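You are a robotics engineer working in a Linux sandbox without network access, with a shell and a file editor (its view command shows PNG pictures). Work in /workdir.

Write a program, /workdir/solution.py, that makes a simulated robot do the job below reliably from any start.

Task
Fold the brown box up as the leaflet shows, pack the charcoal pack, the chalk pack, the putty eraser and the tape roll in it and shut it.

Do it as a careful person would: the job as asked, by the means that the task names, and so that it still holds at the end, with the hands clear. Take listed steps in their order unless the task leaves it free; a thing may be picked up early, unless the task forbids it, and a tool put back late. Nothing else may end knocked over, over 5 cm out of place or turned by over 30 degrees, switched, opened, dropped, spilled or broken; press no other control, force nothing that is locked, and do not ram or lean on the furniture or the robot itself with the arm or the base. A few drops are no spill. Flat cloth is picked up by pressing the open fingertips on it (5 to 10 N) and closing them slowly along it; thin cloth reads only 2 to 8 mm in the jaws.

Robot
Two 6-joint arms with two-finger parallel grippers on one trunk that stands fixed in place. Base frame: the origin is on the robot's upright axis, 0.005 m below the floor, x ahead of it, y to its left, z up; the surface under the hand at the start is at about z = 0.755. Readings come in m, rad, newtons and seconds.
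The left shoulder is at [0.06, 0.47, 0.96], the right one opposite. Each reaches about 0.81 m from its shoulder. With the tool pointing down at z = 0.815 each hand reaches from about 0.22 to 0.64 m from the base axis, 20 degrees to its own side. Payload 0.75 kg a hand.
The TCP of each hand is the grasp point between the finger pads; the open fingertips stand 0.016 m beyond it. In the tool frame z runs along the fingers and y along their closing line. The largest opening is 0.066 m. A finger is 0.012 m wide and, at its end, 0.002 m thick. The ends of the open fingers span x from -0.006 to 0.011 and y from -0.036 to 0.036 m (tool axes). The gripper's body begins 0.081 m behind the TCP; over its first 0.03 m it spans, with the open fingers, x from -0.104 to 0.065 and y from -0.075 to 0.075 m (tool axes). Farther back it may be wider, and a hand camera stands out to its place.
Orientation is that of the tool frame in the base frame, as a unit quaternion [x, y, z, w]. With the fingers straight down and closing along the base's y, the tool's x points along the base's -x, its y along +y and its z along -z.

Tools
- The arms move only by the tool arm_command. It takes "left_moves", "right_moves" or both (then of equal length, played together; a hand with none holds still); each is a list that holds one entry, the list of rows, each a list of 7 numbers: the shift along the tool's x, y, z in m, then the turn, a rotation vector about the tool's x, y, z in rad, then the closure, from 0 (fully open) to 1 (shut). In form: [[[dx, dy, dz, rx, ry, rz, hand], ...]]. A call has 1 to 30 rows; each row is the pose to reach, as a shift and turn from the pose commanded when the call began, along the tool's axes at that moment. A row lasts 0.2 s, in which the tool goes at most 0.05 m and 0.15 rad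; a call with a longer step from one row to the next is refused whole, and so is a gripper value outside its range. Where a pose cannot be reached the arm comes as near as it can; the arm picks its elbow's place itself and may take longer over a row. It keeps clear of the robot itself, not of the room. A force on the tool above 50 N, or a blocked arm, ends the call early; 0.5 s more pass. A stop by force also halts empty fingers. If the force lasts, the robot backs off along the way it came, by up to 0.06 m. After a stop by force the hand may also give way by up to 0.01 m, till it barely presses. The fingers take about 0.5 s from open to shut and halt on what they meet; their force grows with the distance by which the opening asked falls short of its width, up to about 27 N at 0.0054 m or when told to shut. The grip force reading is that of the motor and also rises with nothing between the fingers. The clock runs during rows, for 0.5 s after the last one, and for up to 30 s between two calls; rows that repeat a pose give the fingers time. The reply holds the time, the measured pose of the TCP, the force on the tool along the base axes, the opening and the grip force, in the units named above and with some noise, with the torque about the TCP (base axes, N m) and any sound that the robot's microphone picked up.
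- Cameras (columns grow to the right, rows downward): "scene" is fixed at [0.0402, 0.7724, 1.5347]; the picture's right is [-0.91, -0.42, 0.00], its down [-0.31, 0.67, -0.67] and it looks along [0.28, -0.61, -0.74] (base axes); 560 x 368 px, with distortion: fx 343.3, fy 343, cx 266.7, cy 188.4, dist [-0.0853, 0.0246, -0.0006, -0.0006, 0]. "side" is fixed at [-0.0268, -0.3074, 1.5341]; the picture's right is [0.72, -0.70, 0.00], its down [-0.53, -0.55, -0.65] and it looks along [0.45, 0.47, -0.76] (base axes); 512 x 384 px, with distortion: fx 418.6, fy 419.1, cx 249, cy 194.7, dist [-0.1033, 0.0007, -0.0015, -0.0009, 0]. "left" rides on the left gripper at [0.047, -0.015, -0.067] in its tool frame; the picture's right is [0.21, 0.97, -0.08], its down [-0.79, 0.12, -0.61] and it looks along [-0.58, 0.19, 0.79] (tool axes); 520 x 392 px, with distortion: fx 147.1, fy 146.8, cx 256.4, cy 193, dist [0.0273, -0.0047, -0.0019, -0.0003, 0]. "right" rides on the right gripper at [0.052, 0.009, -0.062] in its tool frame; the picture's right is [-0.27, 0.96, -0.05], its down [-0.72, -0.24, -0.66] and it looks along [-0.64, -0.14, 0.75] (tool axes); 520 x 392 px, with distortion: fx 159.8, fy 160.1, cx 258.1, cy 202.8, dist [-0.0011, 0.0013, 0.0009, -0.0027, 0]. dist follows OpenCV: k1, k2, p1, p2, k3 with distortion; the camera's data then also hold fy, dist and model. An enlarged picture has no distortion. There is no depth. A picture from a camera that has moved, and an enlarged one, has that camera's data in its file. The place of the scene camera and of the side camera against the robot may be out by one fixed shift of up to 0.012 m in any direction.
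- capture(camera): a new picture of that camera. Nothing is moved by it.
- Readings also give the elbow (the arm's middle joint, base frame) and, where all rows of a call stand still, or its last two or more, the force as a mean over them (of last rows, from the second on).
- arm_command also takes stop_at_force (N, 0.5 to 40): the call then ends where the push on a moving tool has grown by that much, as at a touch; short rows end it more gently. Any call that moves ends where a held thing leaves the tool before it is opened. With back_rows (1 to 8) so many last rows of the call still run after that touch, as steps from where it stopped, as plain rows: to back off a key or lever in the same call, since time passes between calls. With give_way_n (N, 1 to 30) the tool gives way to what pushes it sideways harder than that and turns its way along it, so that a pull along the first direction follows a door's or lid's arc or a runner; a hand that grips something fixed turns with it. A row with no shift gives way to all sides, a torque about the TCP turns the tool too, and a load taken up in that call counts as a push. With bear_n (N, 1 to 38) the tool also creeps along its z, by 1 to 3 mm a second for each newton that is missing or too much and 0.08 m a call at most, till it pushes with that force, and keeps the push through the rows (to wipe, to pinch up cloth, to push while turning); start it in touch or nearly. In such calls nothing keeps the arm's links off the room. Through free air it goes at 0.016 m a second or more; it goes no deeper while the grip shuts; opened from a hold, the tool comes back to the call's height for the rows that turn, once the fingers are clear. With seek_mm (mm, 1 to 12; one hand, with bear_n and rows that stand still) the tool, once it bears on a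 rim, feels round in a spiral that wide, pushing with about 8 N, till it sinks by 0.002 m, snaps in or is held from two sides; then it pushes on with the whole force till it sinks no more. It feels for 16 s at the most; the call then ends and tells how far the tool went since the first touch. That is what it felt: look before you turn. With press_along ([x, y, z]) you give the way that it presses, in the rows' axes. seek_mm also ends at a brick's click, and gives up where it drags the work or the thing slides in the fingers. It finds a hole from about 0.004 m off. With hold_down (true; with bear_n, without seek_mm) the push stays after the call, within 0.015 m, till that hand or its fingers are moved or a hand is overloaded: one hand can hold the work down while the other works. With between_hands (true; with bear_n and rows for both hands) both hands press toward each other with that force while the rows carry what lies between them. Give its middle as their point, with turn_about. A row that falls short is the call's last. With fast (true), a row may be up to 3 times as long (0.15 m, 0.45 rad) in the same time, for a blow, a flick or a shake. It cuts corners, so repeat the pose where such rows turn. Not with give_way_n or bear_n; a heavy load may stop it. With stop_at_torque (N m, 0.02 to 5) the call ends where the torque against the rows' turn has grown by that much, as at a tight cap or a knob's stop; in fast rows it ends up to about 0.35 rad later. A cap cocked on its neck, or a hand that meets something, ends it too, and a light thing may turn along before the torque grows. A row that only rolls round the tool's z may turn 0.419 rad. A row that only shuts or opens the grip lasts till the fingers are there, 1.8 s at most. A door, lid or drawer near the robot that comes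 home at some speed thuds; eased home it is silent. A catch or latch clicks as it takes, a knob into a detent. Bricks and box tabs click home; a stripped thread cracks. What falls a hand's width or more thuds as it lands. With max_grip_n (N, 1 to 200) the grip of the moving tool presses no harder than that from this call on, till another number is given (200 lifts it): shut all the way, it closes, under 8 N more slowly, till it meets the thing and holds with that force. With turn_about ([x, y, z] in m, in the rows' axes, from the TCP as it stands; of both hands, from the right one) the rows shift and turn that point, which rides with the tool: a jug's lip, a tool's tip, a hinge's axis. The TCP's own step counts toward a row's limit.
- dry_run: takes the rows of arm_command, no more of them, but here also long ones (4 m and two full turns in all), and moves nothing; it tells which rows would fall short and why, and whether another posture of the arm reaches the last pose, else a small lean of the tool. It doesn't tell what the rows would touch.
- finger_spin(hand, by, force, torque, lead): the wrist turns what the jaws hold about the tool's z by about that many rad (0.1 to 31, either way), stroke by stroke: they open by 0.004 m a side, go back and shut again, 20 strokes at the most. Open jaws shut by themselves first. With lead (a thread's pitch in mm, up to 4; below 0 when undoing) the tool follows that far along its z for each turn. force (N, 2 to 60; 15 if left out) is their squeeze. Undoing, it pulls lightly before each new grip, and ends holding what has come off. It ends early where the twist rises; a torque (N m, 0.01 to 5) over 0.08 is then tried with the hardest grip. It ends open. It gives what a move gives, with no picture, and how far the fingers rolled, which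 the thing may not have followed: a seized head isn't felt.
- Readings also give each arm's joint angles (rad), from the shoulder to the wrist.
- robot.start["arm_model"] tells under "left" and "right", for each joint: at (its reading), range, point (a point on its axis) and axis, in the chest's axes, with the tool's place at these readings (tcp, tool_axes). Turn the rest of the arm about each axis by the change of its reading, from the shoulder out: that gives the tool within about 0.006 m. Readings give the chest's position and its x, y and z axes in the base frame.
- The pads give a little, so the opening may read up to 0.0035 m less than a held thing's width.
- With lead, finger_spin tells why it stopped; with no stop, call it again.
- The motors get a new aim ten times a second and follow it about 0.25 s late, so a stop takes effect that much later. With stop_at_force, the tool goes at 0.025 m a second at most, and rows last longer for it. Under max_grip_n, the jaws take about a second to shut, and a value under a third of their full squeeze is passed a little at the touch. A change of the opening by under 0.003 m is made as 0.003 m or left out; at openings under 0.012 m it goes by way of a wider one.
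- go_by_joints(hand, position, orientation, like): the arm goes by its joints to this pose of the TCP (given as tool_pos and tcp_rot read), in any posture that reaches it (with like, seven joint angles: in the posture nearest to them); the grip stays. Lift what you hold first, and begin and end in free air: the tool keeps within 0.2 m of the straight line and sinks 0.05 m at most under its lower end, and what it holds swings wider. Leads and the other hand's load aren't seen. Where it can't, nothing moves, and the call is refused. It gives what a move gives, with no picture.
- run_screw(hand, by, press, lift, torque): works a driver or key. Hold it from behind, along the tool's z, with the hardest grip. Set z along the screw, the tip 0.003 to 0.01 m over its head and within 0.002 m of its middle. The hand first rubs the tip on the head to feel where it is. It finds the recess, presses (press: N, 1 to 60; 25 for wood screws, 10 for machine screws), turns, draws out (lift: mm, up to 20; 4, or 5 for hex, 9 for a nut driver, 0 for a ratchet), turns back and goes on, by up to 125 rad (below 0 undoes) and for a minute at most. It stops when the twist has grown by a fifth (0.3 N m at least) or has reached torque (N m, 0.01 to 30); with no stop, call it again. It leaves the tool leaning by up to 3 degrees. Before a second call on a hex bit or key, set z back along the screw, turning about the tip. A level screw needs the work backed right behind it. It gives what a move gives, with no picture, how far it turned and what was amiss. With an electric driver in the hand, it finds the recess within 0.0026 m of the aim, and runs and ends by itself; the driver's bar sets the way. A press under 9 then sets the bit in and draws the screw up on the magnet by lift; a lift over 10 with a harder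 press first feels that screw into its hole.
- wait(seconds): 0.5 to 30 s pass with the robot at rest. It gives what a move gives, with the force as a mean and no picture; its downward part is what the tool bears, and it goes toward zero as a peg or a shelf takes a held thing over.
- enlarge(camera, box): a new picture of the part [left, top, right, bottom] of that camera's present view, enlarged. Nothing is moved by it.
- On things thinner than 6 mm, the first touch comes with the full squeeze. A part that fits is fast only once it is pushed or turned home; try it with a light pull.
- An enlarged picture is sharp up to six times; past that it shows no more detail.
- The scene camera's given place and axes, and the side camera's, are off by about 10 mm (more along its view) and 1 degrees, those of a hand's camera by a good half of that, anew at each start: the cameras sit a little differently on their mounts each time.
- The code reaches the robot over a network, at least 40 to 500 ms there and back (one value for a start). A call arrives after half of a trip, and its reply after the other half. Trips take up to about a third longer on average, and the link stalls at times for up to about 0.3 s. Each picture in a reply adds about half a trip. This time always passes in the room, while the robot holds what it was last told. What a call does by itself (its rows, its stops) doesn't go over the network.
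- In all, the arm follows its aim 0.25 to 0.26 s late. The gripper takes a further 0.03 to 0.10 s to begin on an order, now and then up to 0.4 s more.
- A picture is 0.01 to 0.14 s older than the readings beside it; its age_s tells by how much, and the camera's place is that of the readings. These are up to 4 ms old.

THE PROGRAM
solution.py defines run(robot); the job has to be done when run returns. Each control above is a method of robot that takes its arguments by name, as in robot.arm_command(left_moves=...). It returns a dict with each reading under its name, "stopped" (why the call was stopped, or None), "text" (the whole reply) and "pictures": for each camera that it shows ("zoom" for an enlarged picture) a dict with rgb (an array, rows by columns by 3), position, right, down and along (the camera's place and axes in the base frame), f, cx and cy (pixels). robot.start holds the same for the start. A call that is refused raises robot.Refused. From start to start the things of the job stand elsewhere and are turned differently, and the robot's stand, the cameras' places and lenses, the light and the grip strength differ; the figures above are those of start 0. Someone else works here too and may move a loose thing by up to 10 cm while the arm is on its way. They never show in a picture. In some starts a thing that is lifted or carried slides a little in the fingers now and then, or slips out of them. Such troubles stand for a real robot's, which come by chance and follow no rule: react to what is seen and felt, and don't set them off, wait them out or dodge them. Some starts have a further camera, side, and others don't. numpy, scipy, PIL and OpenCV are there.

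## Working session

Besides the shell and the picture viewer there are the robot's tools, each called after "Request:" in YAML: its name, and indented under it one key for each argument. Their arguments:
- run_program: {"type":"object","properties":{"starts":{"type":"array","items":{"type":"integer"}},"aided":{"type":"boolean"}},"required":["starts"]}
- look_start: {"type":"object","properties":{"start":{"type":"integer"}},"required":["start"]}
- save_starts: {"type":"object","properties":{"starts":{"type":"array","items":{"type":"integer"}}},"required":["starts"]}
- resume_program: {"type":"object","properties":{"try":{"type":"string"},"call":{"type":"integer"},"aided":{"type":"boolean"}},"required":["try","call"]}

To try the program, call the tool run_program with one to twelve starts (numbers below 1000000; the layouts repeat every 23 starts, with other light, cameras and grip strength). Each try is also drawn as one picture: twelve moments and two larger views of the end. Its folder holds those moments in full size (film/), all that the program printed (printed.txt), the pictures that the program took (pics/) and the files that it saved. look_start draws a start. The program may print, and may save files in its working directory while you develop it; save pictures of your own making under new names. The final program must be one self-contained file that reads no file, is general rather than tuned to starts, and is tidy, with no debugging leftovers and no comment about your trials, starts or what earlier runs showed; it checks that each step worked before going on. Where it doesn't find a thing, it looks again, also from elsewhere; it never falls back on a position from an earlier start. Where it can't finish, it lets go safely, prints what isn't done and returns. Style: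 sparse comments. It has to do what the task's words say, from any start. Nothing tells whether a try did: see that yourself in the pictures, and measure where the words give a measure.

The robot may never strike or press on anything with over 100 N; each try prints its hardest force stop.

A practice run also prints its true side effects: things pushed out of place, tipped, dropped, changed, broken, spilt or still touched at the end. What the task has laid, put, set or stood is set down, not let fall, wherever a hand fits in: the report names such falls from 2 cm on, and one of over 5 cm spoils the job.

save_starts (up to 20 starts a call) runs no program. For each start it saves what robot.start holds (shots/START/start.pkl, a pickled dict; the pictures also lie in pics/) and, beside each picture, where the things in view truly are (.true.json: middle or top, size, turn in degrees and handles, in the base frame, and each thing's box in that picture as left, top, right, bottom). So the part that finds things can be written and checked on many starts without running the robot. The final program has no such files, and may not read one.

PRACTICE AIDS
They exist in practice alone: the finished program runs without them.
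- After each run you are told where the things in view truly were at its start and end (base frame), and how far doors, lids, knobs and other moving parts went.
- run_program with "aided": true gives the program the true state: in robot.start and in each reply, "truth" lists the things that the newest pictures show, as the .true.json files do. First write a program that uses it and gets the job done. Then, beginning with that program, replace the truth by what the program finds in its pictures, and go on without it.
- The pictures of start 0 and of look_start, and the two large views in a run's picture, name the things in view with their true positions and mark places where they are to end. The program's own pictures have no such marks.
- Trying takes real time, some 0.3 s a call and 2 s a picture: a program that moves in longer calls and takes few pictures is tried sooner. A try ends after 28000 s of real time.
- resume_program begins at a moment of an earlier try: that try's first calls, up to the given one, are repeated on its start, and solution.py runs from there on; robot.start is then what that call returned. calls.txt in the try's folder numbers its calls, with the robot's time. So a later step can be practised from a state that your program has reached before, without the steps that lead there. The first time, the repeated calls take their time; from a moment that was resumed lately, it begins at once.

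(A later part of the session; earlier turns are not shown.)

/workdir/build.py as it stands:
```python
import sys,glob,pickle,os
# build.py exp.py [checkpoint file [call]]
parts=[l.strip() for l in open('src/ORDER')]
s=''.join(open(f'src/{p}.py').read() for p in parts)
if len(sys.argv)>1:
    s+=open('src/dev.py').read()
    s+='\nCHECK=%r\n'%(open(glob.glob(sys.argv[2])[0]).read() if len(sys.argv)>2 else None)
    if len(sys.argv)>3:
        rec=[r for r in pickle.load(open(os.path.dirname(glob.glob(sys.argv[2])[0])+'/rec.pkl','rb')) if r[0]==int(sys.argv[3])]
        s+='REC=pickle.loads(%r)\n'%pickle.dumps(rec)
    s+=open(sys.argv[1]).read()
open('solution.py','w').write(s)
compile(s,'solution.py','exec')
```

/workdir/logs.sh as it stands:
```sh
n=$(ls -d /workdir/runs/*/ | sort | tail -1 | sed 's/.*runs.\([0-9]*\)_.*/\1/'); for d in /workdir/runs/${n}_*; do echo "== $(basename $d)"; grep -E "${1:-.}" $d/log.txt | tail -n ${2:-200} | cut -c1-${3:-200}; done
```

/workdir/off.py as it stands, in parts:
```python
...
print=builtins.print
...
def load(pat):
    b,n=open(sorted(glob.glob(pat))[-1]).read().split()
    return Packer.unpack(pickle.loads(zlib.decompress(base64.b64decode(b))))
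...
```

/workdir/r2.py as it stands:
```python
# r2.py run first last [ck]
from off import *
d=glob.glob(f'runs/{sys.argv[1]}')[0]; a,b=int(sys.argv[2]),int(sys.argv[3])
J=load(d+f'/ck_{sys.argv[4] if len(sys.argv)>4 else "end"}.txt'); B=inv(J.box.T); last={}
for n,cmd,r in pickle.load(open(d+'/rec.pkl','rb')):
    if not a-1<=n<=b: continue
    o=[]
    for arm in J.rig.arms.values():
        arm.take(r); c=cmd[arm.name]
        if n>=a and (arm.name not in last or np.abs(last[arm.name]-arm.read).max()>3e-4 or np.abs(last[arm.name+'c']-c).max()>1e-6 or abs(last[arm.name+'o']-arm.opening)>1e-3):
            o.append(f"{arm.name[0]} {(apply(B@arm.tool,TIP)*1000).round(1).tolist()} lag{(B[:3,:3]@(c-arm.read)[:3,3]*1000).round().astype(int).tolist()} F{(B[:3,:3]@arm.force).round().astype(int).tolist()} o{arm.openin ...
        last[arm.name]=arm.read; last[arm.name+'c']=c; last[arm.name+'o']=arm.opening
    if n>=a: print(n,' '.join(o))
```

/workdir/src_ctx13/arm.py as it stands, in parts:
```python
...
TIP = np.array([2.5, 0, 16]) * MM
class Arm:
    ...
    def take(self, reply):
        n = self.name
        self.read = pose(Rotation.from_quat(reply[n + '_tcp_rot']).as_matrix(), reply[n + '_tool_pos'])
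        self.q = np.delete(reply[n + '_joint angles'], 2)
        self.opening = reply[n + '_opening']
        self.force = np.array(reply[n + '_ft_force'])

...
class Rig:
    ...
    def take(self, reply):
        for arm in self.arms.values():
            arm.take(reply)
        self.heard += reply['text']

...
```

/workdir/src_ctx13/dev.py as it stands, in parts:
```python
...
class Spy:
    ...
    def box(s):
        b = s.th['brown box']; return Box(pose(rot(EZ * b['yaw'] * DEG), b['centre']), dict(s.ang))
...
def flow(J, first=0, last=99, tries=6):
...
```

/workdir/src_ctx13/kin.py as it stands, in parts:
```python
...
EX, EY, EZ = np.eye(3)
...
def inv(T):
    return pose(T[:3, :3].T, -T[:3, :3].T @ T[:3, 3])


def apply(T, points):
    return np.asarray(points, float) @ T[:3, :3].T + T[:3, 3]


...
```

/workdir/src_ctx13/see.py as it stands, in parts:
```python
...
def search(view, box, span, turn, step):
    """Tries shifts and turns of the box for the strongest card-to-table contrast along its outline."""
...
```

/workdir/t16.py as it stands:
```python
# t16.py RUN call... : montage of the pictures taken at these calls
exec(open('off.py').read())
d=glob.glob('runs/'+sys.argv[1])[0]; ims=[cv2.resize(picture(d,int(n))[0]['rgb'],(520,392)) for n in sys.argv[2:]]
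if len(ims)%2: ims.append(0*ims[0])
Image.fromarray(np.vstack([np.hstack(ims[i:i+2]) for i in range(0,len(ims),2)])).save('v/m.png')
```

View /workdir/runs/094_start207/film.png

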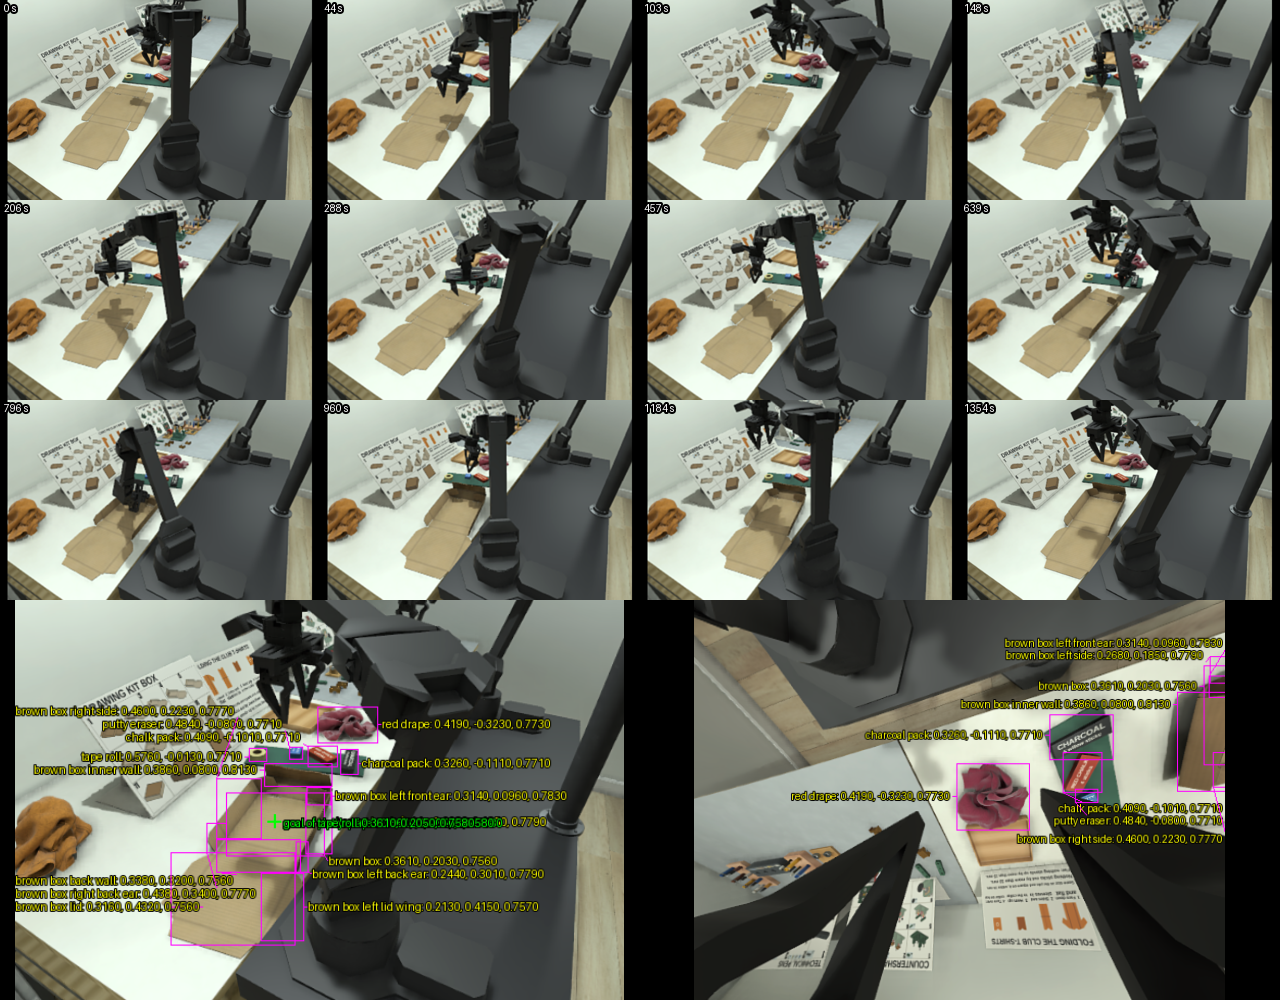

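```bash
cd /workdir && awk '$2>800' runs/094_start207/calls.txt | awk '{printf "%s%s ", ($4=="arm_command"?"":$1), ($4=="arm_command"?".":substr($4,1,1))}' | cut -c1-1100; echo; sed -n '/CHECKPOINT 04/,/CHECKPOINT 08/p' runs/095_start207/log.txt | cut -c1-150
```

```text
336w . . . . 341c . 343c 344e 345e . . . . . . . . . . . . . . . . . . . . . . . . . . . . . . . . . . . . . . . . 386g . 388g . 390c . 392c 393e 394e . 396c 397e 398e . 400c . 402c . 404c 405e 406e . 408c 409e 410e . 412c . 414c 415e 416e . 418c 419e 420e . . . 424c . 426c 427e 428e . 430c 431e 432e . 434c . 436c . 438c 439e 440e . 442c 443e 444e . 446c . 448c 449e 450e . 452c 453e 454e . . . 458c . 460c 461e 462e . 464c 465e 466e . 468c . 470c . 472c 473e 474e . 476c 477e 478e . 480c . 482c 483e 484e . 486c 487e 488e . . . 492c . 494c 495e 496e . 498c 499e 500e . 502c . 504c . 506c 507e 508e . 510c 511e 512e . 514c . 516c 517e 518e . 520c 521e 522e . . . 526c . 528c 529e 530e . 532c 533e 534e . 536c . 538c . 540c 541e 542e . 544c 545e 546e . 548c . 550c 551e 552e . 554c 555e 556e . . 

CHECKPOINT 04 call 301
#330 LOOK [394,237] 3 d[1,0] a0.86 front=52(-2) top=9(+2) inner=2(+2)
CHECKPOINT 05 call 330
#346 LOOK [388,230] 4 d[1,0] a0.78 front=47(-1) top=10(-1) inner=59(+3)
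CHECKPOINT 06 call 346
  #361 ! stopped in row 12 (right hand): the held thing left the tool; the commanded pose is now the measured one
  #364 ! stopped in row 1 (right hand): the held thing left the tool; the commanded pose is now the measured one
  #365 ! stopped in row 1 (right hand): the held thing left the tool; the commanded pose is now the measured one
  #366 ! stopped in row 1 (right hand): the held thing left the tool; the commanded pose is now the measured one
  #368 ! stopped in row 1 (right hand): the held thing left the tool; the commanded pose is now the measured one
  #369 ! stopped in row 1 (right hand): the held thing left the tool; the commanded pose is now the measured one
  #370 ! stopped in row 1 (right hand): the held thing left the tool; the commanded pose is now the measured one
  #371 ! stopped in row 1 (right hand): the held thing left the tool; the commanded pose is now the measured one
  #372 ! stopped in row 1 (right hand): the held thing left the tool; the commanded pose is now the measured one
  #373 ! stopped in row 1 (right hand): the held thing left the tool; the commanded pose is now the measured one
  #374 ! stopped in row 1 (right hand): the held thing left the tool; the commanded pose is now the measured one
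  #375 ! stopped in row 1 (right hand): the held thing left the tool; the commanded pose is now the measured one
  #376 ! stopped in row 1 (right hand): the held thing left the tool; the commanded pose is now the measured one
  #377 ! stopped in row 1 (right hand): the held thing left the tool; the commanded pose is now the measured one
  #379 ! stopped in row 2 (right hand): the held thing left the tool; the commanded pose is now the measured one
  #381 ! stopped in row 1 (right hand): the held thing left the tool; the commanded pose is now the measured one
  #382 ! stopped in row 4 (right hand): the held thing left the tool; the commanded pose is now the measured one
  #383 ! stopped in row 2 (right hand): the held thing left the tool; the commanded pose is now the measured one
  #384 ! stopped in row 2 (right hand): the held thing left the tool; the commanded pose is now the measured one
  #385 ! stopped in row 2 (right hand): the held thing left the tool; the commanded pose is now the measured one
  #386 ! stopped in row 2 (right hand): the held thing left the tool; the commanded pose is now the measured one
  #387 ! stopped in row 2 (right hand): the held thing left the tool; the commanded pose is now the measured one
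  #388 ! stopped in row 2 (right hand): the held thing left the tool; the commanded pose is now the measured one
  #389 ! stopped in row 2 (right hand): the held thing left the tool; the commanded pose is now the measured one
  #390 ! stopped in row 2 (right hand): the held thing left the tool; the commanded pose is now the measured one
  #391 ! stopped in row 2 (right hand): the held thing left the tool; the commanded pose is now the measured one
  #392 ! stopped in row 2 (right hand): the held thing left the tool; the commanded pose is now the measured one
  #393 ! stopped in row 2 (right hand): the held thing left the tool; the commanded pose is now the measured one
  #394 ! stopped in row 2 (right hand): the held thing left the tool; the commanded pose is now the measured one
#406 TROUBLE 7 the inner wall does not go down @ lock_front:1646 double_front:1634 pinch_front:1601
#422 LOOK [407,242] 4 d[1,-1] a0.91 front=52(-4) top=33(+9) inner=78(-7)
  #438 ! stopped in row 15 (right hand): the held thing left the tool; the commanded pose is now the measured one
#453 TROUBLE 7 the inner wall does not go down @ lock_front:1646 double_front:1634 pinch_front:1601
#469 LOOK [421,249] 4 d[0,0] a0.92 front=52(-3) top=33(+7) inner=78(-6)
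#482 LOOK [404,236] 0 d[1,0] a0.96 top=33(+7) inner=77(-5)
  #496 ! stopped in row 3 (right hand): the held thing left the tool; the commanded pose is now the measured one
  #517 ! heard: click, click
#534 LOOK [407,235] 3 d[1,0] a0.94 front=89(+0) top=91(-6) inner=88(+8)
CHECKPOINT 07 call 534
#560 LOOK [404,231] 3 d[0,-1] a0.94 top=91(-6) inner=88(+8) be-=86(+1)
CHECKPOINT 08 call 560
```

```bash
cd /workdir && python3 t16.py 094_start207 341 343 390 392 393 394; awk '($1>=345&&$1<=388){printf "%s:%.1f ", $1, $2-t} {t=$2}' runs/094_start207/calls.txt; echo; python3 r2.py 095_start207 352 406 06 | cut -c1-150
```

```text
345:0.6 346:4.3 347:33.3 348:2.0 349:1.2 350:1.4 351:1.5 352:1.3 353:5.7 354:2.3 355:1.3 356:2.3 357:2.4 358:4.5 359:1.7 360:2.5 361:4.8 362:1.7 363:1.3 364:1.3 365:1.3 366:1.7 367:2.3 368:1.3 369:1.3 370:1.3 371:1.9 372:1.4 373:1.5 374:2.8 375:2.6 376:2.5 377:2.5 378:1.1 379:2.1 380:4.4 381:1.9 382:1.3 383:1.7 384:5.1 385:4.4 386:1.1 387:3.5 388:1.1 
352 l [-19.3,39.3,2.1] lag[0,0,0] F[2,-3,6] o0.0 g6
353 l [-19.6,39.8,1.1] lag[-9,7,-9] F[7,-7,20] o0.0 g6
354 l [-19.6,39.8,1.1] lag[-9,7,-9] F[8,-6,21] o0.0 g7 r [-71.4,-150.9,76.5] lag[1,4,6] F[-5,-9,6] o66.0 g0
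355 r [-64.9,-102.3,43.4] lag[3,4,6] F[-7,-12,6] o66.0 g0
356 r [-68.6,-79.3,52.2] lag[0,8,11] F[-9,-18,7] o66.0 g1
357 l [-18.9,41.7,1.2] lag[-9,5,-9] F[9,-7,21] o0.0 g6 r [-63.0,-87.3,43.1] lag[1,6,10] F[-7,-12,7] o49.6 g3
358 r [-63.0,-85.5,31.6] lag[-2,-7,-15] F[3,7,9] o36.4 g9
359 l [-19.9,40.7,1.1] lag[-8,6,-9] F[9,-6,19] o0.0 g7 r [-63.4,-86.2,30.4] lag[-4,-8,-20] F[3,7,10] o35.6 g9
360 l [-19.1,39.1,73.2] lag[7,-4,16] F[-1,-1,-8] o0.0 g6 r [-65.1,-88.8,24.9] lag[-3,-6,-14] F[1,4,10] o34.0 g3
361 l [54.0,-54.0,97.5] lag[3,-2,14] F[10,-10,2] o41.2 g0 r [-65.6,-89.8,21.1] lag[4,5,20] F[3,4,0] o33.6 g4
362 l [62.5,-83.4,74.0] lag[3,-3,9] F[-21,21,-1] o41.2 g0 r [-67.2,-92.7,17.4] lag[0,-2,-7] F[-1,-2,11] o34.4 g5
363 l [62.3,-89.6,55.9] lag[2,3,-11] F[9,-11,22] o40.4 g0 r [-67.2,-93.1,14.5] lag[0,-2,-4] F[-1,0,8] o33.6 g3
364 l [62.5,-89.7,55.6] lag[3,-3,16] F[6,-6,4] o40.8 g0 r [-67.3,-92.9,14.0] lag[4,6,20] F[4,6,0] o34.0 g4
365 l [63.1,-89.5,55.6] lag[3,-3,16] F[4,-4,3] o40.8 g0 r [-66.9,-93.0,14.1] lag[4,6,20] F[4,6,1] o34.4 g4
366 l [63.3,-89.3,55.6] lag[3,-3,16] F[9,-7,3] o40.8 g0 r [-66.7,-92.9,14.0] lag[4,6,20] F[3,5,0] o34.4 g5
367 l [63.7,-89.0,56.0] lag[8,6,4] F[-8,2,8] o41.2 g0 r [-66.6,-93.7,13.7] lag[-1,-1,-3] F[-2,-1,10] o33.2 g1
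368 l [63.8,-88.8,55.8] lag[3,-3,16] F[8,-8,4] o40.8 g0 r [-66.6,-93.4,13.9] lag[4,6,20] F[4,6,-1] o34.4 g5
369 l [63.9,-88.4,55.5] lag[3,-3,16] F[4,-6,4] o40.8 g0 r [-66.3,-93.5,14.0] lag[4,6,20] F[4,4,0] o34.4 g5
370 l [64.3,-88.3,55.4] lag[3,-3,16] F[5,-5,3] o40.8 g0 r [-66.2,-93.4,14.0] lag[4,6,20] F[4,5,0] o34.4 g5
371 l [64.7,-87.8,55.4] lag[3,-3,16] F[2,-3,3] o40.8 g0 r [-66.2,-93.5,13.9] lag[4,6,20] F[3,4,1] o34.4 g5
372 l [64.9,-87.5,55.5] lag[3,-3,16] F[3,-3,4] o40.8 g0 r [-66.1,-93.4,13.8] lag[4,6,20] F[3,5,-1] o34.4 g5
373 l [65.1,-87.1,55.6] lag[3,-3,16] F[4,-3,3] o41.2 g0 r [-66.0,-93.2,13.8] lag[4,6,20] F[3,5,1] o34.4 g4
374 l [65.4,-86.6,55.8] lag[3,-3,16] F[2,-1,3] o40.8 g0 r [-65.9,-93.1,13.9] lag[4,6,20] F[3,6,0] o34.4 g5
375 l [65.8,-86.6,55.7] lag[3,-3,16] F[4,-4,3] o40.8 g0 r [-65.6,-93.0,13.9] lag[4,6,20] F[3,5,0] o34.4 g5
376 l [66.0,-86.8,55.7] lag[3,-3,16] F[5,-5,3] o40.8 g0 r [-65.4,-93.2,14.0] lag[4,6,20] F[4,6,-1] o34.4 g5
377 l [65.9,-86.8,55.6] lag[3,-3,16] F[4,-4,4] o40.8 g0 r [-65.3,-93.1,14.1] lag[4,6,20] F[4,6,0] o34.4 g5
378 l [66.2,-86.3,55.8] lag[7,8,-4] F[2,-8,14] o40.8 g0 r [-65.1,-93.5,13.9] lag[-3,-1,-3] F[-6,-9,12] o34.0 g3
379 l [66.2,-86.7,55.5] lag[3,-3,16] F[5,-6,4] o40.8 g0 r [-65.0,-93.2,14.0] lag[4,6,20] F[3,6,0] o34.4 g6
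380 l [66.6,-86.8,55.4] lag[3,8,-11] F[-6,2,18] o40.8 g0 r [-64.7,-93.2,13.9] lag[-3,-2,-3] F[3,4,8] o33.6 g2
381 l [66.6,-87.7,55.3] lag[3,-3,16] F[7,-6,3] o40.8 g0 r [-64.4,-92.8,14.1] lag[4,6,20] F[5,6,0] o34.4 g5
382 l [67.3,-88.2,55.2] lag[3,-3,16] F[8,-8,3] o40.8 g0 r [-64.1,-93.0,14.4] lag[4,6,20] F[4,4,-1] o34.4 g4
383 l [67.7,-89.8,55.0] lag[3,-3,16] F[3,-4,3] o41.2 g0 r [-64.0,-93.1,14.3] lag[4,6,20] F[2,4,0] o34.4 g4
384 l [67.8,-91.5,54.6] lag[3,-3,16] F[7,-9,3] o40.8 g0 r [-63.7,-93.5,14.0] lag[4,6,20] F[4,3,0] o33.6 g3
385 l [68.2,-91.7,54.6] lag[3,-3,16] F[4,-5,3] o40.8 g0 r [-63.6,-92.9,14.0] lag[4,6,20] F[4,5,0] o34.0 g4
386 l [68.9,-91.7,54.5] lag[3,-3,16] F[6,-7,3] o40.8 g0 r [-63.2,-92.9,14.1] lag[4,6,20] F[4,5,0] o34.0 g5
387 l [68.9,-91.5,54.6] lag[3,-3,16] F[4,-4,3] o40.8 g0 r [-63.2,-93.3,13.9] lag[4,6,20] F[4,5,0] o34.0 g3
388 l [69.3,-91.7,54.5] lag[4,-3,16] F[1,-2,2] o40.8 g0 r [-62.7,-93.7,13.8] lag[4,6,20] F[2,4,1] o33.6 g3
389 l [69.5,-91.7,54.5] lag[4,-3,16] F[3,-3,4] o40.8 g0 r [-62.6,-93.5,13.9] lag[4,6,20] F[4,6,0] o34.0 g4
390 l [69.3,-91.4,54.5] lag[4,-3,16] F[2,-3,3] o40.8 g0 r [-62.4,-93.5,13.9] lag[4,6,20] F[3,4,0] o34.0 g4
391 l [69.7,-91.7,54.4] lag[3,-3,16] F[2,-3,3] o40.8 g0 r [-62.3,-93.9,13.9] lag[4,6,20] F[3,5,1] o34.0 g4
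392 l [70.1,-91.8,54.7] lag[3,-3,16] F[3,-4,3] o40.8 g0 r [-62.3,-94.2,13.9] lag[4,6,20] F[4,6,0] o34.0 g4
393 l [70.2,-91.9,54.5] lag[4,-3,16] F[4,-4,3] o40.8 g0 r [-62.2,-94.5,13.9] lag[4,6,20] F[4,5,0] o34.0 g4
394 l [70.5,-91.8,54.6] lag[4,-3,16] F[7,-8,3] o40.8 g0 r [-62.0,-94.7,13.7] lag[4,6,20] F[2,2,0] o33.6 g2
395 l [70.9,-91.2,55.0] lag[-5,16,-43] F[-15,10,36] o40.8 g0 r [-61.7,-95.5,13.4] lag[-6,1,-3] F[-2,-3,8] o32.8 g0
396 l [71.9,-105.3,51.1] lag[-6,20,-49] F[-24,17,36] o28.4 g1 r [-61.9,-95.8,13.2] lag[-6,1,-3] F[-2,-3,11] o32.8 g0
397 l [70.4,-91.5,22.7] lag[-6,8,-25] F[4,-6,27] o28.4 g1 r [-62.1,-95.9,13.1] lag[-6,1,-3] F[1,-2,8] o32.4 g0
398 l [70.7,-91.3,21.6] lag[-7,9,-29] F[17,-22,34] o28.8 g3 r [-62.5,-96.2,13.1] lag[-5,1,-3] F[0,-2,7] o32.4 g0
399 l [71.0,-91.1,21.2] lag[-8,9,-32] F[6,-11,34] o28.8 g3 r [-62.5,-96.2,13.1] lag[-5,1,-3] F[0,-3,9] o32.4 g0
400 l [71.3,-88.3,21.2] lag[0,6,-7] F[7,-12,18] o23.2 g6
401 r [-62.4,-90.0,22.4] lag[6,12,44] F[-1,-1,-8] o32.8 g1
402 l [71.5,-87.9,21.2] lag[-1,6,-7] F[7,-12,16] o23.2 g6 r [-62.6,-90.4,26.9] lag[4,8,39] F[10,14,-12] o45.6 g0
403 l [71.7,-87.4,21.0] lag[-1,6,-7] F[7,-10,16] o23.2 g6 r [-72.9,-130.8,69.3] lag[4,3,33] F[9,14,-9] o45.6 g0
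404 l [73.2,-85.3,24.2] lag[-3,1,-8] F[7,-7,16] o20.8 g15
405 l [74.9,-85.9,26.9] lag[-5,1,-10] F[4,-2,19] o19.2 g17
406 l [75.6,-86.9,29.6] lag[-5,2,-13] F[10,-7,23] o16.8 g30
```

View /workdir/v/m.png

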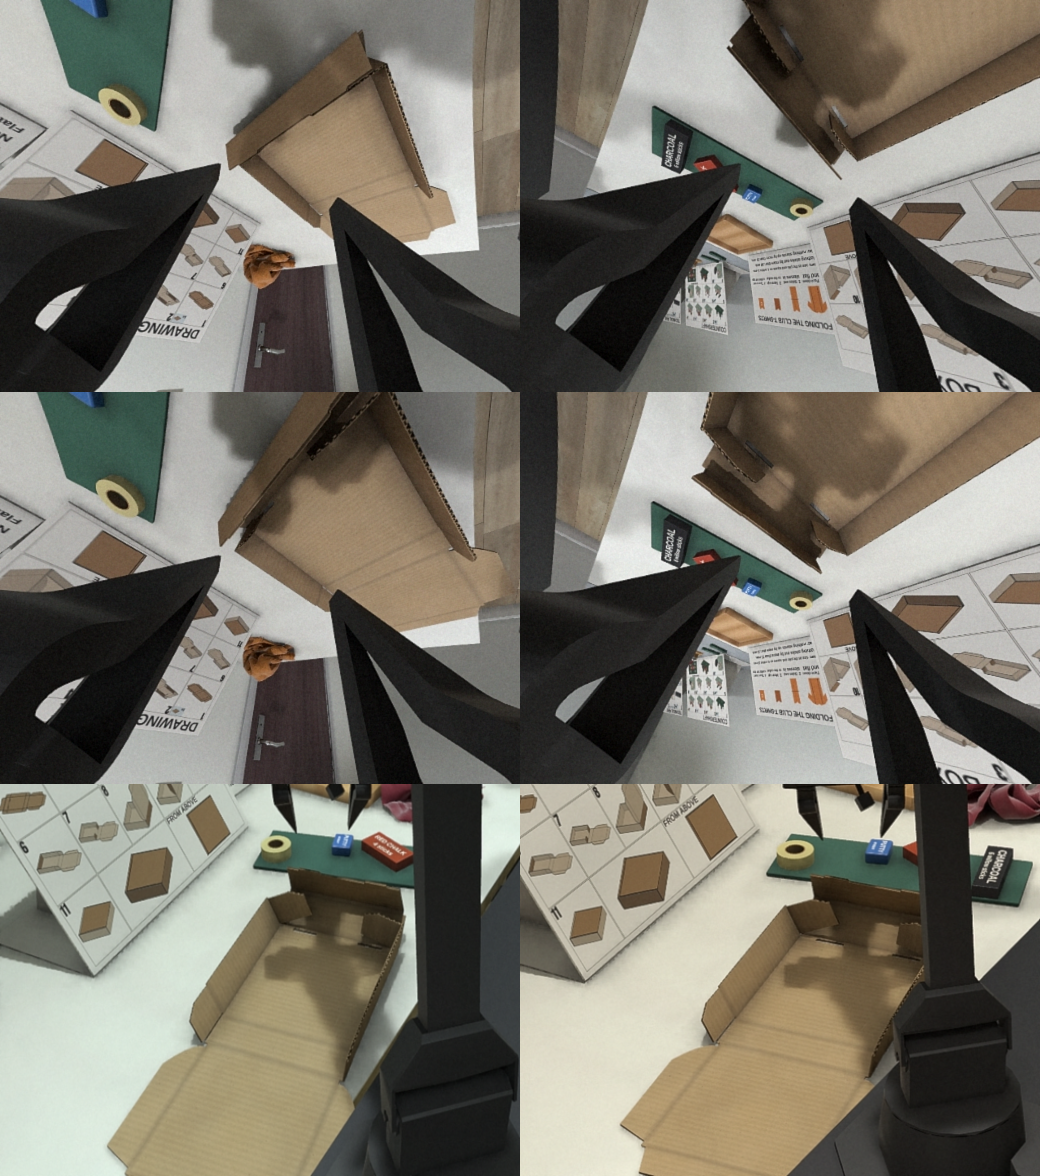

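```bash
cd /workdir && cat > t27.py <<'E'
from off import *
for d in sorted(sum([glob.glob(g) for g in sys.argv[1:]],[])):
    try: log=open(d+'/log.txt').read(); rec=pickle.load(open(d+'/rec.pkl','rb')); J=load(d+'/ck_06.txt')
    except Exception: continue
    a=int(re.search(r'CHECKPOINT 06 call (\d+)',log).group(1)); b=re.search(r'CHECKPOINT 07 call (\d+)',log); b=int(b.group(1)) if b else 9999
    lost=[int(x) for x in re.findall(r'#(\d+) ! stopped.*right hand.*held',log)]
    B=inv(J.box.T); rows=[]
    for n,c,r in rec:
        if a<n<b:
            J.left.take(r); J.right.take(r); rows.append((n,apply(B@J.left.tool,TIP)*1000,apply(B@J.right.tool,TIP)*1000,J.left.opening*1000,J.right.opening*1000,r['right_grip_force']))
    for i in range(1,len(rows)-4):
        if rows[i-1][1][2]<6 and rows[i-1][3]<1 and rows[i][1][2]>6 and 15<rows[i][4]<55:
            print(d[5:],' | '.join(f"{x[2][1]:.0f},{x[2][2]:.0f} o{x[4]:.0f} g{x[5]:.0f}"+'X'*(x[0] in lost) for x in rows[i-1:i+6]),'T',len(re.findall('TROUBLE 7',log)))
E
python3 t27.py 'runs/08[1-9]*' 'runs/09*'
```

```text
081_start46 -86,33 o36 g11 | -90,20 o35 g3X | -91,18 o35 g4X | -92,16 o35 g8X | -92,16 o35 g8 | -93,16 o35 g8 | -94,14 o33 g2X T 0
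081_start60 -139,25 o30 g3 | -141,20 o29 g2 | -141,20 o29 g2 | -141,20 o29 g2 | -141,20 o29 g2 | -141,20 o29 g2 | -141,20 o29 g2 T 0
081_start61 -90,31 o34 g5 | -90,31 o34 g6 | -90,31 o33 g4 | -90,31 o33 g4 | -90,31 o33 g5 | -90,31 o33 g5 | -92,30 o33 g4 T 0
081_start62 -87,33 o32 g8 | -87,31 o32 g6 | -90,24 o31 g2X | -91,23 o31 g4 | -91,23 o31 g4 | -91,23 o31 g4 | -91,23 o31 g4 T 0
081_start64 -85,35 o38 g10 | -85,34 o37 g9 | -85,34 o36 g8 | -86,34 o36 g6 | -86,33 o35 g6 | -86,33 o35 g6 | -86,33 o35 g5 T 0
081_start65 -87,26 o35 g8 | -87,25 o34 g7 | -87,24 o34 g6 | -88,24 o34 g6 | -89,23 o34 g6 | -89,23 o34 g6 | -89,22 o34 g6 T 0
084_start47 -87,29 o39 g10 | -87,29 o39 g10 | -88,29 o39 g10 | -88,29 o39 g9 | -88,29 o38 g9 | -89,28 o37 g9 | -90,28 o36 g7 T 2
084_start47 -90,18 o43 g3 | -90,17 o43 g2 | -91,17 o42 g2 | -91,16 o42 g1 | -91,16 o42 g1 | -90,17 o42 g1 | -91,16 o40 g0 T 2
084_start47 -89,16 o42 g0 | -89,16 o41 g0 | -89,16 o41 g0 | -89,16 o41 g0 | -89,16 o41 g0 | -89,16 o41 g0 | -89,16 o41 g0 T 2
084_start48 -86,30 o37 g10 | -88,28 o35 g5 | -89,23 o34 g3X | -91,21 o34 g4 | -91,21 o34 g4 | -91,21 o34 g4 | -91,21 o34 g4 T 0
084_start49 -86,30 o36 g10 | -87,28 o35 g6 | -87,26 o34 g4 | -88,25 o34 g3 | -92,19 o34 g2X | -92,18 o35 g4 | -92,17 o35 g4 T 0
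084_start50 -87,27 o35 g6 | -88,23 o34 g3X | -90,20 o34 g5 | -91,20 o34 g5 | -91,20 o34 g5 | -91,19 o34 g5 | -91,19 o34 g5 T 0
084_start51 -88,28 o35 g8 | -90,24 o33 g2X | -91,23 o34 g5 | -91,22 o34 g5 | -91,22 o34 g4 | -91,22 o34 g4 | -91,22 o34 g4 T 0
084_start52 -89,29 o37 g9 | -90,28 o36 g10 | -91,26 o34 g7 | -91,26 o34 g6 | -91,26 o34 g6 | -90,25 o34 g6 | -91,25 o33 g6 T 0
087_start119 -90,30 o31 g9 | -102,8 o28 g4X | -102,8 o28 g3 | -103,8 o27 g3 | -103,8 o27 g2 | -103,8 o27 g2 | -103,8 o27 g2 T 0
090_start119 -90,31 o31 g9 | -102,9 o29 g2X | -102,9 o29 g2 | -102,9 o29 g2 | -102,9 o29 g2 | -102,9 o29 g2 | -102,9 o29 g2 T 0
090_start133 -85,30 o36 g10 | -88,23 o33 g3X | -89,21 o34 g6 | -89,21 o34 g5 | -89,21 o34 g5 | -89,21 o34 g5 | -89,21 o34 g5 T 0
090_start146 -86,31 o38 g10 | -87,29 o36 g6 | -89,22 o34 g2X | -90,20 o35 g4 | -90,20 o35 g3 | -90,17 o35 g4 | -90,17 o35 g4 T 0
090_start149 -87,30 o36 g10 | -90,23 o32 g14 | -91,22 o35 g4 | -91,22 o35 g3 | -91,22 o35 g3 | -91,22 o35 g4 | -92,21 o34 g2X T 0
090_start150 -89,22 o33 g4X | -92,17 o34 g6 | -92,17 o34 g6 | -92,17 o34 g6 | -92,17 o34 g6 | -92,17 o34 g6 | -92,17 o34 g6 T 0
090_start151 -88,26 o35 g6 | -89,24 o35 g4 | -89,23 o35 g3 | -89,23 o35 g3 | -89,23 o35 g3 | -91,20 o34 g2 | -91,19 o35 g4 T 0
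090_start153 -87,33 o33 g10 | -92,26 o29 g2X | -93,24 o30 g4 | -93,23 o30 g4 | -93,23 o30 g4 | -93,23 o30 g5 | -93,23 o30 g4 T 0
090_start157 -87,34 o36 g6 | -87,32 o35 g6 | -88,27 o33 g2X | -89,26 o35 g5 | -89,25 o34 g4 | -89,25 o34 g4 | -89,25 o34 g4 T 1
090_start157 -89,28 o39 g4 | -90,24 o39 g3 | -91,21 o39 g3 | -91,21 o39 g3 | -91,20 o39 g3 | -91,20 o39 g4 | -92,18 o40 g4 T 1
095_start201 -124,37 o35 g9 | -127,32 o35 g4X | -128,24 o36 g7 | -129,17 o35 g6 | -130,13 o33 g2 | -130,13 o33 g2X | -130,13 o33 g2 T 1
095_start201 -123,18 o35 g4 | -124,13 o35 g3 | -124,13 o34 g2 | -124,13 o34 g2 | -124,13 o34 g3 | -124,13 o34 g2 | -124,13 o34 g2 T 1
095_start204 -133,29 o35 g9 | -136,23 o33 g3X | -138,19 o34 g6 | -138,19 o34 g7 | -138,19 o34 g7 | -138,19 o34 g7 | -138,19 o34 g7 T 0
095_start207 -86,30 o36 g9 | -89,25 o34 g3 | -90,21 o34 g4X | -93,17 o34 g5 | -93,15 o34 g3 | -93,14 o34 g4X | -93,14 o34 g4X T 2
095_start207 -76,23 o40 g7 | -77,23 o40 g4 | -77,21 o39 g1X | -80,15 o38 g0 | -80,15 o38 g0 | -80,15 o38 g0 | -80,15 o38 g0 T 2
095_start207 -79,20 o40 g4 | -81,15 o39 g1X | -82,15 o38 g0 | -82,15 o38 g0 | -82,15 o38 g0 | -82,15 o38 g0 | -82,15 o38 g0 T 2
095_start209 -86,29 o36 g10 | -87,28 o34 g6 | -89,23 o33 g4 | -89,23 o33 g3 | -89,23 o33 g3 | -89,23 o33 g3 | -89,23 o33 g3 T 0
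095_start210 -86,33 o34 g10 | -87,31 o33 g6 | -90,23 o31 g2X | -91,22 o32 g3 | -91,22 o32 g4 | -91,22 o32 g4 | -91,22 o32 g4 T 0
```

```bash
cd /workdir && cat src/e1.py && cat > src/e1.py <<'E'
def experiment(J,rig,L,R,spy):
    play = Rig.play
    def f(s, tracks, **k):
        import sys
        fr = sys._getframe(1)
        while fr.f_code.co_name in ('move', 'swing', 'nudge', 'settle', 'pause', 'rise', 'travel', 'approach'): fr = fr.f_back
        try: play(s, tracks, **k)
        finally:
            if fr.f_code.co_name in ('tuck_inner', 'pinch_front', 'sink'):
                spy.capture(camera='left'); spy.capture(camera='right'); B = inv(J.frame @ spy.box().T); a = spy.ang; b = spy.th['brown box']
                tips = lambda arm: ' '.join('%.0f,%.0f' % tuple(p[1:] + [96.5, 0]) for p in sorted((apply(B @ arm.tool, TIP + EY * g * arm.opening / 2) * 1000 for g in (-1, 1)), key=lambda p: p[1]))
                print(f"#{spy.n} {fr.f_code.co_name[:5]}{fr.f_lineno-fr.f_code.co_firstlineno} ({a['front']:.0f},{a['top']:.0f},{a['inner']:.0f}) y{b['centre'][1]*1000:.0f} a{b['yaw']:.0f} t{b['tilt']}",
                      *[f"{x.name[0]} {tips(x)} o{x.opening*1000:.0f} g{g:.0f} f{x.force[2]:.0f}" for x in (R, L) for g in [spy.rec[-1][2][x.name+'_grip_force']]])
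    Rig.play = f
    flow(J, 7, 7, 2)
E
python3 build.py src/e1.py 'runs/095_start207/ck_06.txt'
```

```text
def experiment(J,rig,L,R,spy):
    global brief
    b=brief; brief=lambda J,a,t,f: b(J,a,t+chain(J),f)
    if 'REC' in globals(): rewind(J,REC,REC[0][0]); J.look(CURLED_ANYHOW)
    QUIET.update({'view_from','press_on','pinch_front','open_upward','sink'}); traced(J)
    flow(J,7,7,2)
```

Request:
resume_program:
  try: "095_start207"
  call: 346
  aided: true

```text
start 207: the program ran to its end; ended at 1179 s after 189 calls; force stops 1, the hardest at 50 N; side effects: none; picture: runs/099_start207/film.png
truly, at the start (base frame, m): brown box middle [0.468, 0.219, 0.756], turned 13.0 degrees; charcoal pack middle [0.326, -0.111, 0.771], turned 107.0 degrees; brown box inside top [0.468, 0.221, 0.758], turned 13.0 degrees; chalk pack middle [0.409, -0.101, 0.771], turned 160.0 degrees; putty eraser middle [0.484, -0.08, 0.771], turned 111.0 degrees; tape roll middle [0.576, -0.013, 0.771], turned -128.0 degrees; brown box left side middle [0.357, 0.193, 0.756], turned to 0.0 degrees (shut 90.0, open 0.0); brown box left front ear middle [0.386, 0.074, 0.756], turned to -0.0 degrees (shut 90.0, open 0.0); narrow green board middle [0.447, -0.073, 0.758], turned 108.0 degrees; brown box left back ear middle [0.33, 0.308, 0.756], turned to 0.0 degrees (shut 90.0, open 0.0); brown box front wall middle [0.496, 0.103, 0.756], turned to -0.0 degrees (shut 90.0, open 0.0); brown box wall top middle [0.502, 0.078, 0.756], turned to -0.0 degrees (shut 90.0, open 0.0); brown box inner wall middle [0.508, 0.053, 0.756], turned to 0.0 degrees (shut 90.0, open 0.0); red drape middle [0.419, -0.323, 0.773], its own corners [[0.386, -0.309, 0.755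], [0.342, -0.379, 0.772], [0.495, -0.379, 0.755], [0.438, -0.234, 0.755]], 28% lying open; brown box back wall middle [0.44, 0.335, 0.756], turned to -0.0 degrees (shut 90.0, open 0.0); brown box right side middle [0.579, 0.246, 0.756], turned to 0.0 degrees (shut 90.0, open 0.0)
truly, at the end (base frame, m): brown box middle [0.397, 0.235, 0.756], turned 0.0 degrees; charcoal pack middle [0.326, -0.111, 0.771], turned 107.0 degrees; brown box inside top [0.397, 0.236, 0.758], turned 0.0 degrees; chalk pack middle [0.409, -0.101, 0.771], turned 160.0 degrees; putty eraser middle [0.484, -0.08, 0.771], turned 111.0 degrees; tape roll middle [0.576, -0.013, 0.771], turned -128.0 degrees; brown box wall top middle [0.398, 0.141, 0.801], turned to 89.6 degrees (shut 90.0, open 0.0); brown box inner wall middle [0.398, 0.145, 0.779], turned to 89.4 degrees (shut 90.0, open 0.0); brown box front wall middle [0.398, 0.138, 0.779], turned to 89.4 degrees (shut 90.0, open 0.0); brown box left front ear middle [0.335, 0.141, 0.779], turned to 89.6 degrees (shut 90.0, open 0.0); brown box right front ear middle [0.461, 0.142, 0.779], turned to 89.6 degrees (shut 90.0, open 0.0); brown box left side middle [0.306, 0.234, 0.779], turned to 89.7 degrees (shut 90.0, open 0.0); brown box right side middle [0.489, 0.235, 0.779], turned to 89.3 degrees (shut 90.0, open 0.0); brown box left back ear middle [0.305, 0.353, 0.779], turned to -1.1 degrees (shut 90.0, open 0.0); brown box back wall middle [0.397, 0.354, 0.756], turned to -0.0 degrees (shut 90.0, open 0.0); brown box right back ear middle [0.489, 0.354, 0.779], turned to -1.1 degrees (shut 90.0, open 0.0)
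truly, parts that move: brown box left side turns from 90 (shut) to 0 (open) degrees: 0 at the start, 0 to 136.4 on the way, 89.7 at the end; brown box left front ear turns from 90 (shut) to 0 (open) degrees: -0 at the start, -2.3 to 145.5 on the way, 89.6 at the end; brown box left back ear turns from 90 (shut) to 0 (open) degrees: 0 at the start, -2.5 to 0.3 on the way, -1.1 at the end; brown box front wall turns from 90 (shut) to 0 (open) degrees: -0 at the start, -2.3 to 90.6 on the way, 89.4 at the end; brown box wall top turns from 90 (shut) to 0 (open) degrees: -0 at the start, -0 to 91.2 on the way, 89.6 at the end; brown box inner wall turns from 90 (shut) to 0 (open) degrees: 0 at the start, 0 to 135.1 on the way, 89.4 at the end; brown box back wall turns from 90 (shut) to 0 (open) degrees: -0 at the start, -3.6 to 0.8 on the way, -0 at the end; brown box right side turns from 90 (shut) to 0 (open) degrees: 0 at the start, 0 to 136.6 on the way, 89.3 at the end
```

```bash
cd /workdir && ./logs.sh . 90 130 | sed 's/(right hand): the held.*/held/' | uniq -f 2 | head -60
```

```text
== 099_start207
#357 tuck_3 (47,10,59) y232 a4 t0 r -74,49 -36,103 o66 g0 f6 l 137,1 137,1 o0 g6 f21
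#360 tuck_4 (47,10,59) y232 a4 t0 r -26,14 12,69 o66 g0 f6 l 137,1 137,1 o0 g6 f21
#363 tuck_6 (83,10,59) y232 a4 t0 r -2,25 36,79 o66 g0 f8 l 137,1 137,1 o0 g7 f19
#366 tuck_7 (73,12,84) y234 a4 t0 r -6,24 21,59 o44 g2 f8 l 136,1 136,1 o0 g6 f22
  #367 ! stopped in row 2 held
#370 tuck_8 (78,16,106) y233 a4 t0 r -2,17 22,43 o36 g10 f12 l 137,1 137,1 o0 g6 f21
#373 sink4 (79,16,111) y231 a4 t0 r -2,15 22,40 o35 g7 f11 l 137,1 137,1 o0 g6 f20
  #374 ! stopped in row 5 held
#377 tuck_10 (81,16,113) y231 a4 t0 r -2,14 21,39 o34 g5 f13 l 137,72 137,72 o0 g6 f-9
#380 pinch4 (86,18,122) y227 a4 t0 r -0,7 23,32 o34 g4 f9 l -1,70 39,80 o41 g0 f-1
#383 pinch4 (87,19,124) y225 a4 t5 r 0,-4 23,20 o34 g3 f8 l -4,43 35,52 o40 g0 f19
  #384 ! stopped in row 1 held
#387 pinch4 (88,19,127) y223 a5 t4 r 1,-5 24,19 o34 g2 f7 l -3,45 37,53 o41 g0 f13
  #388 ! stopped in row 1 held
#391 pinch4 (88,19,127) y223 a5 t3 r 1,-4 24,20 o34 g3 f9 l -2,46 38,54 o41 g0 f17
  #392 ! stopped in row 1 held
#395 pinch4 (88,19,127) y223 a5 t3 r 1,-4 24,20 o34 g3 f10 l -2,46 38,53 o41 g0 f20
  #396 ! stopped in row 1 held
  #397 ! stopped in row 4 held
  #398 ! stopped in row 2 held
#401 pinch4 (88,19,125) y222 a5 t8 r 2,-11 25,13 o34 g3 f7 l -5,39 35,46 o41 g0 f37
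  #402 ! stopped in row 1 held
  #403 ! stopped in row 3 held
#408 pinch5 (88,16,128) y206 a15 t49 r 27,-71 50,-47 o33 g2 f8 l -1,-38 25,-33 o27 g0 f24
#411 sink4 (88,16,128) y205 a15 t50 r 28,-72 51,-48 o33 g2 f8 l 0,-39 25,-35 o26 g0 f29
#414 sink4 (88,15,129) y204 a15 t51 r 29,-73 52,-49 o34 g2 f7 l 1,-41 25,-37 o25 g0 f34
  #415 ! stopped in row 2 (left hand): the force on the tool passed its limit at 50 N (the readings are from after the stop); the 
#417 sink4 (88,15,128) y205 a15 t51 r 29,-73 52,-49 o34 g3 f-0 l -3,-42 23,-38 o27 g0 f1
#417 TROUBLE 7 stopped in row 2 (left hand): the force on the tool passed its limit at 50 N (the readings are from after the stop)
#433 LOOK [373,252] 13 d[1,0] a0.75 front=50(-5) top=10(+28) inner=76(-24)
#446 LOOK [404,235] 0 d[1,0] a0.91 front=50(-5) top=10(+28) inner=76(-24)
#457 tuck_3 (50,10,76) y237 a0 t0 r -75,50 -37,104 o66 g0 f6 l 135,1 135,1 o0 g7 f26
#460 tuck_4 (50,10,76) y237 a0 t0 r -26,14 12,68 o66 g0 f6 l 135,1 135,1 o0 g7 f25
#463 tuck_6 (84,10,76) y237 a0 t0 r -2,26 36,79 o66 g0 f9 l 135,1 135,1 o0 g7 f25
#466 tuck_7 (81,11,90) y237 a0 t0 r -3,20 28,53 o46 g0 f8 l 135,1 135,1 o0 g7 f25
#469 tuck_8 (82,12,104) y237 a0 t0 r -2,15 26,46 o42 g8 f12 l 135,1 135,1 o0 g6 f25
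#472 sink4 (83,12,108) y237 a0 t0 r -2,13 24,43 o40 g6 f10 l 135,1 135,1 o0 g6 f26
  #473 ! stopped in row 2 held
#476 tuck_10 (87,16,122) y230 a1 t0 r 1,2 27,29 o37 g0 f9 l 141,68 141,68 o0 g7 f-9
#479 pinch4 (87,16,122) y230 a1 t0 r 1,2 27,29 o37 g0 f10 l -3,76 39,76 o42 g0 f-0
#482 pinch4 (87,16,122) y230 a1 t0 r 1,2 27,29 o37 g0 f10 l -4,44 37,45 o42 g0 f8
#485 pinch4 (87,16,122) y230 a1 t0 r 1,2 27,28 o37 g0 f10 l -4,33 37,33 o42 g0 f5
#488 pinch5 (89,17,129) y230 a1 t0 r 1,1 26,28 o37 g0 f10 l -3,21 24,21 o26 g1 f6
#491 pinch9 (90,19,135) y231 a2 t1 r 1,1 27,27 o37 g0 f10 l -2,16 19,16 o21 g5 f7
#496 pinch12 (90,22,135) y234 a1 t0 r -48,46 -13,83 o51 g0 f-9 l -2,17 18,16 o20 g6 f8
#499 pinch9 (91,30,132) y234 a0 t1 r -50,45 -15,82 o51 g0 f-10 l -1,15 17,14 o17 g14 f-3
#502 pinch9 (91,58,121) y237 a0 t2 r -53,43 -18,80 o51 g0 f-10 l -3,13 8,12 o10 g15 f-3
#505 pinch9 (91,60,120) y237 a0 t2 r -53,43 -18,80 o51 g0 f-10 l -2,14 7,13 o9 g33 f-1
#508 pinch17 (91,60,120) y237 a0 t2 r -53,44 -18,80 o51 g0 f-9 l -2,13 7,12 o10 g7 f1
  #518 ! heard: click, click
#535 LOOK [405,233] 0 d[1,-1] a0.94 front=89(+1) top=90(-5) inner=89(+6)
CHECKPOINT 07 call 535
```

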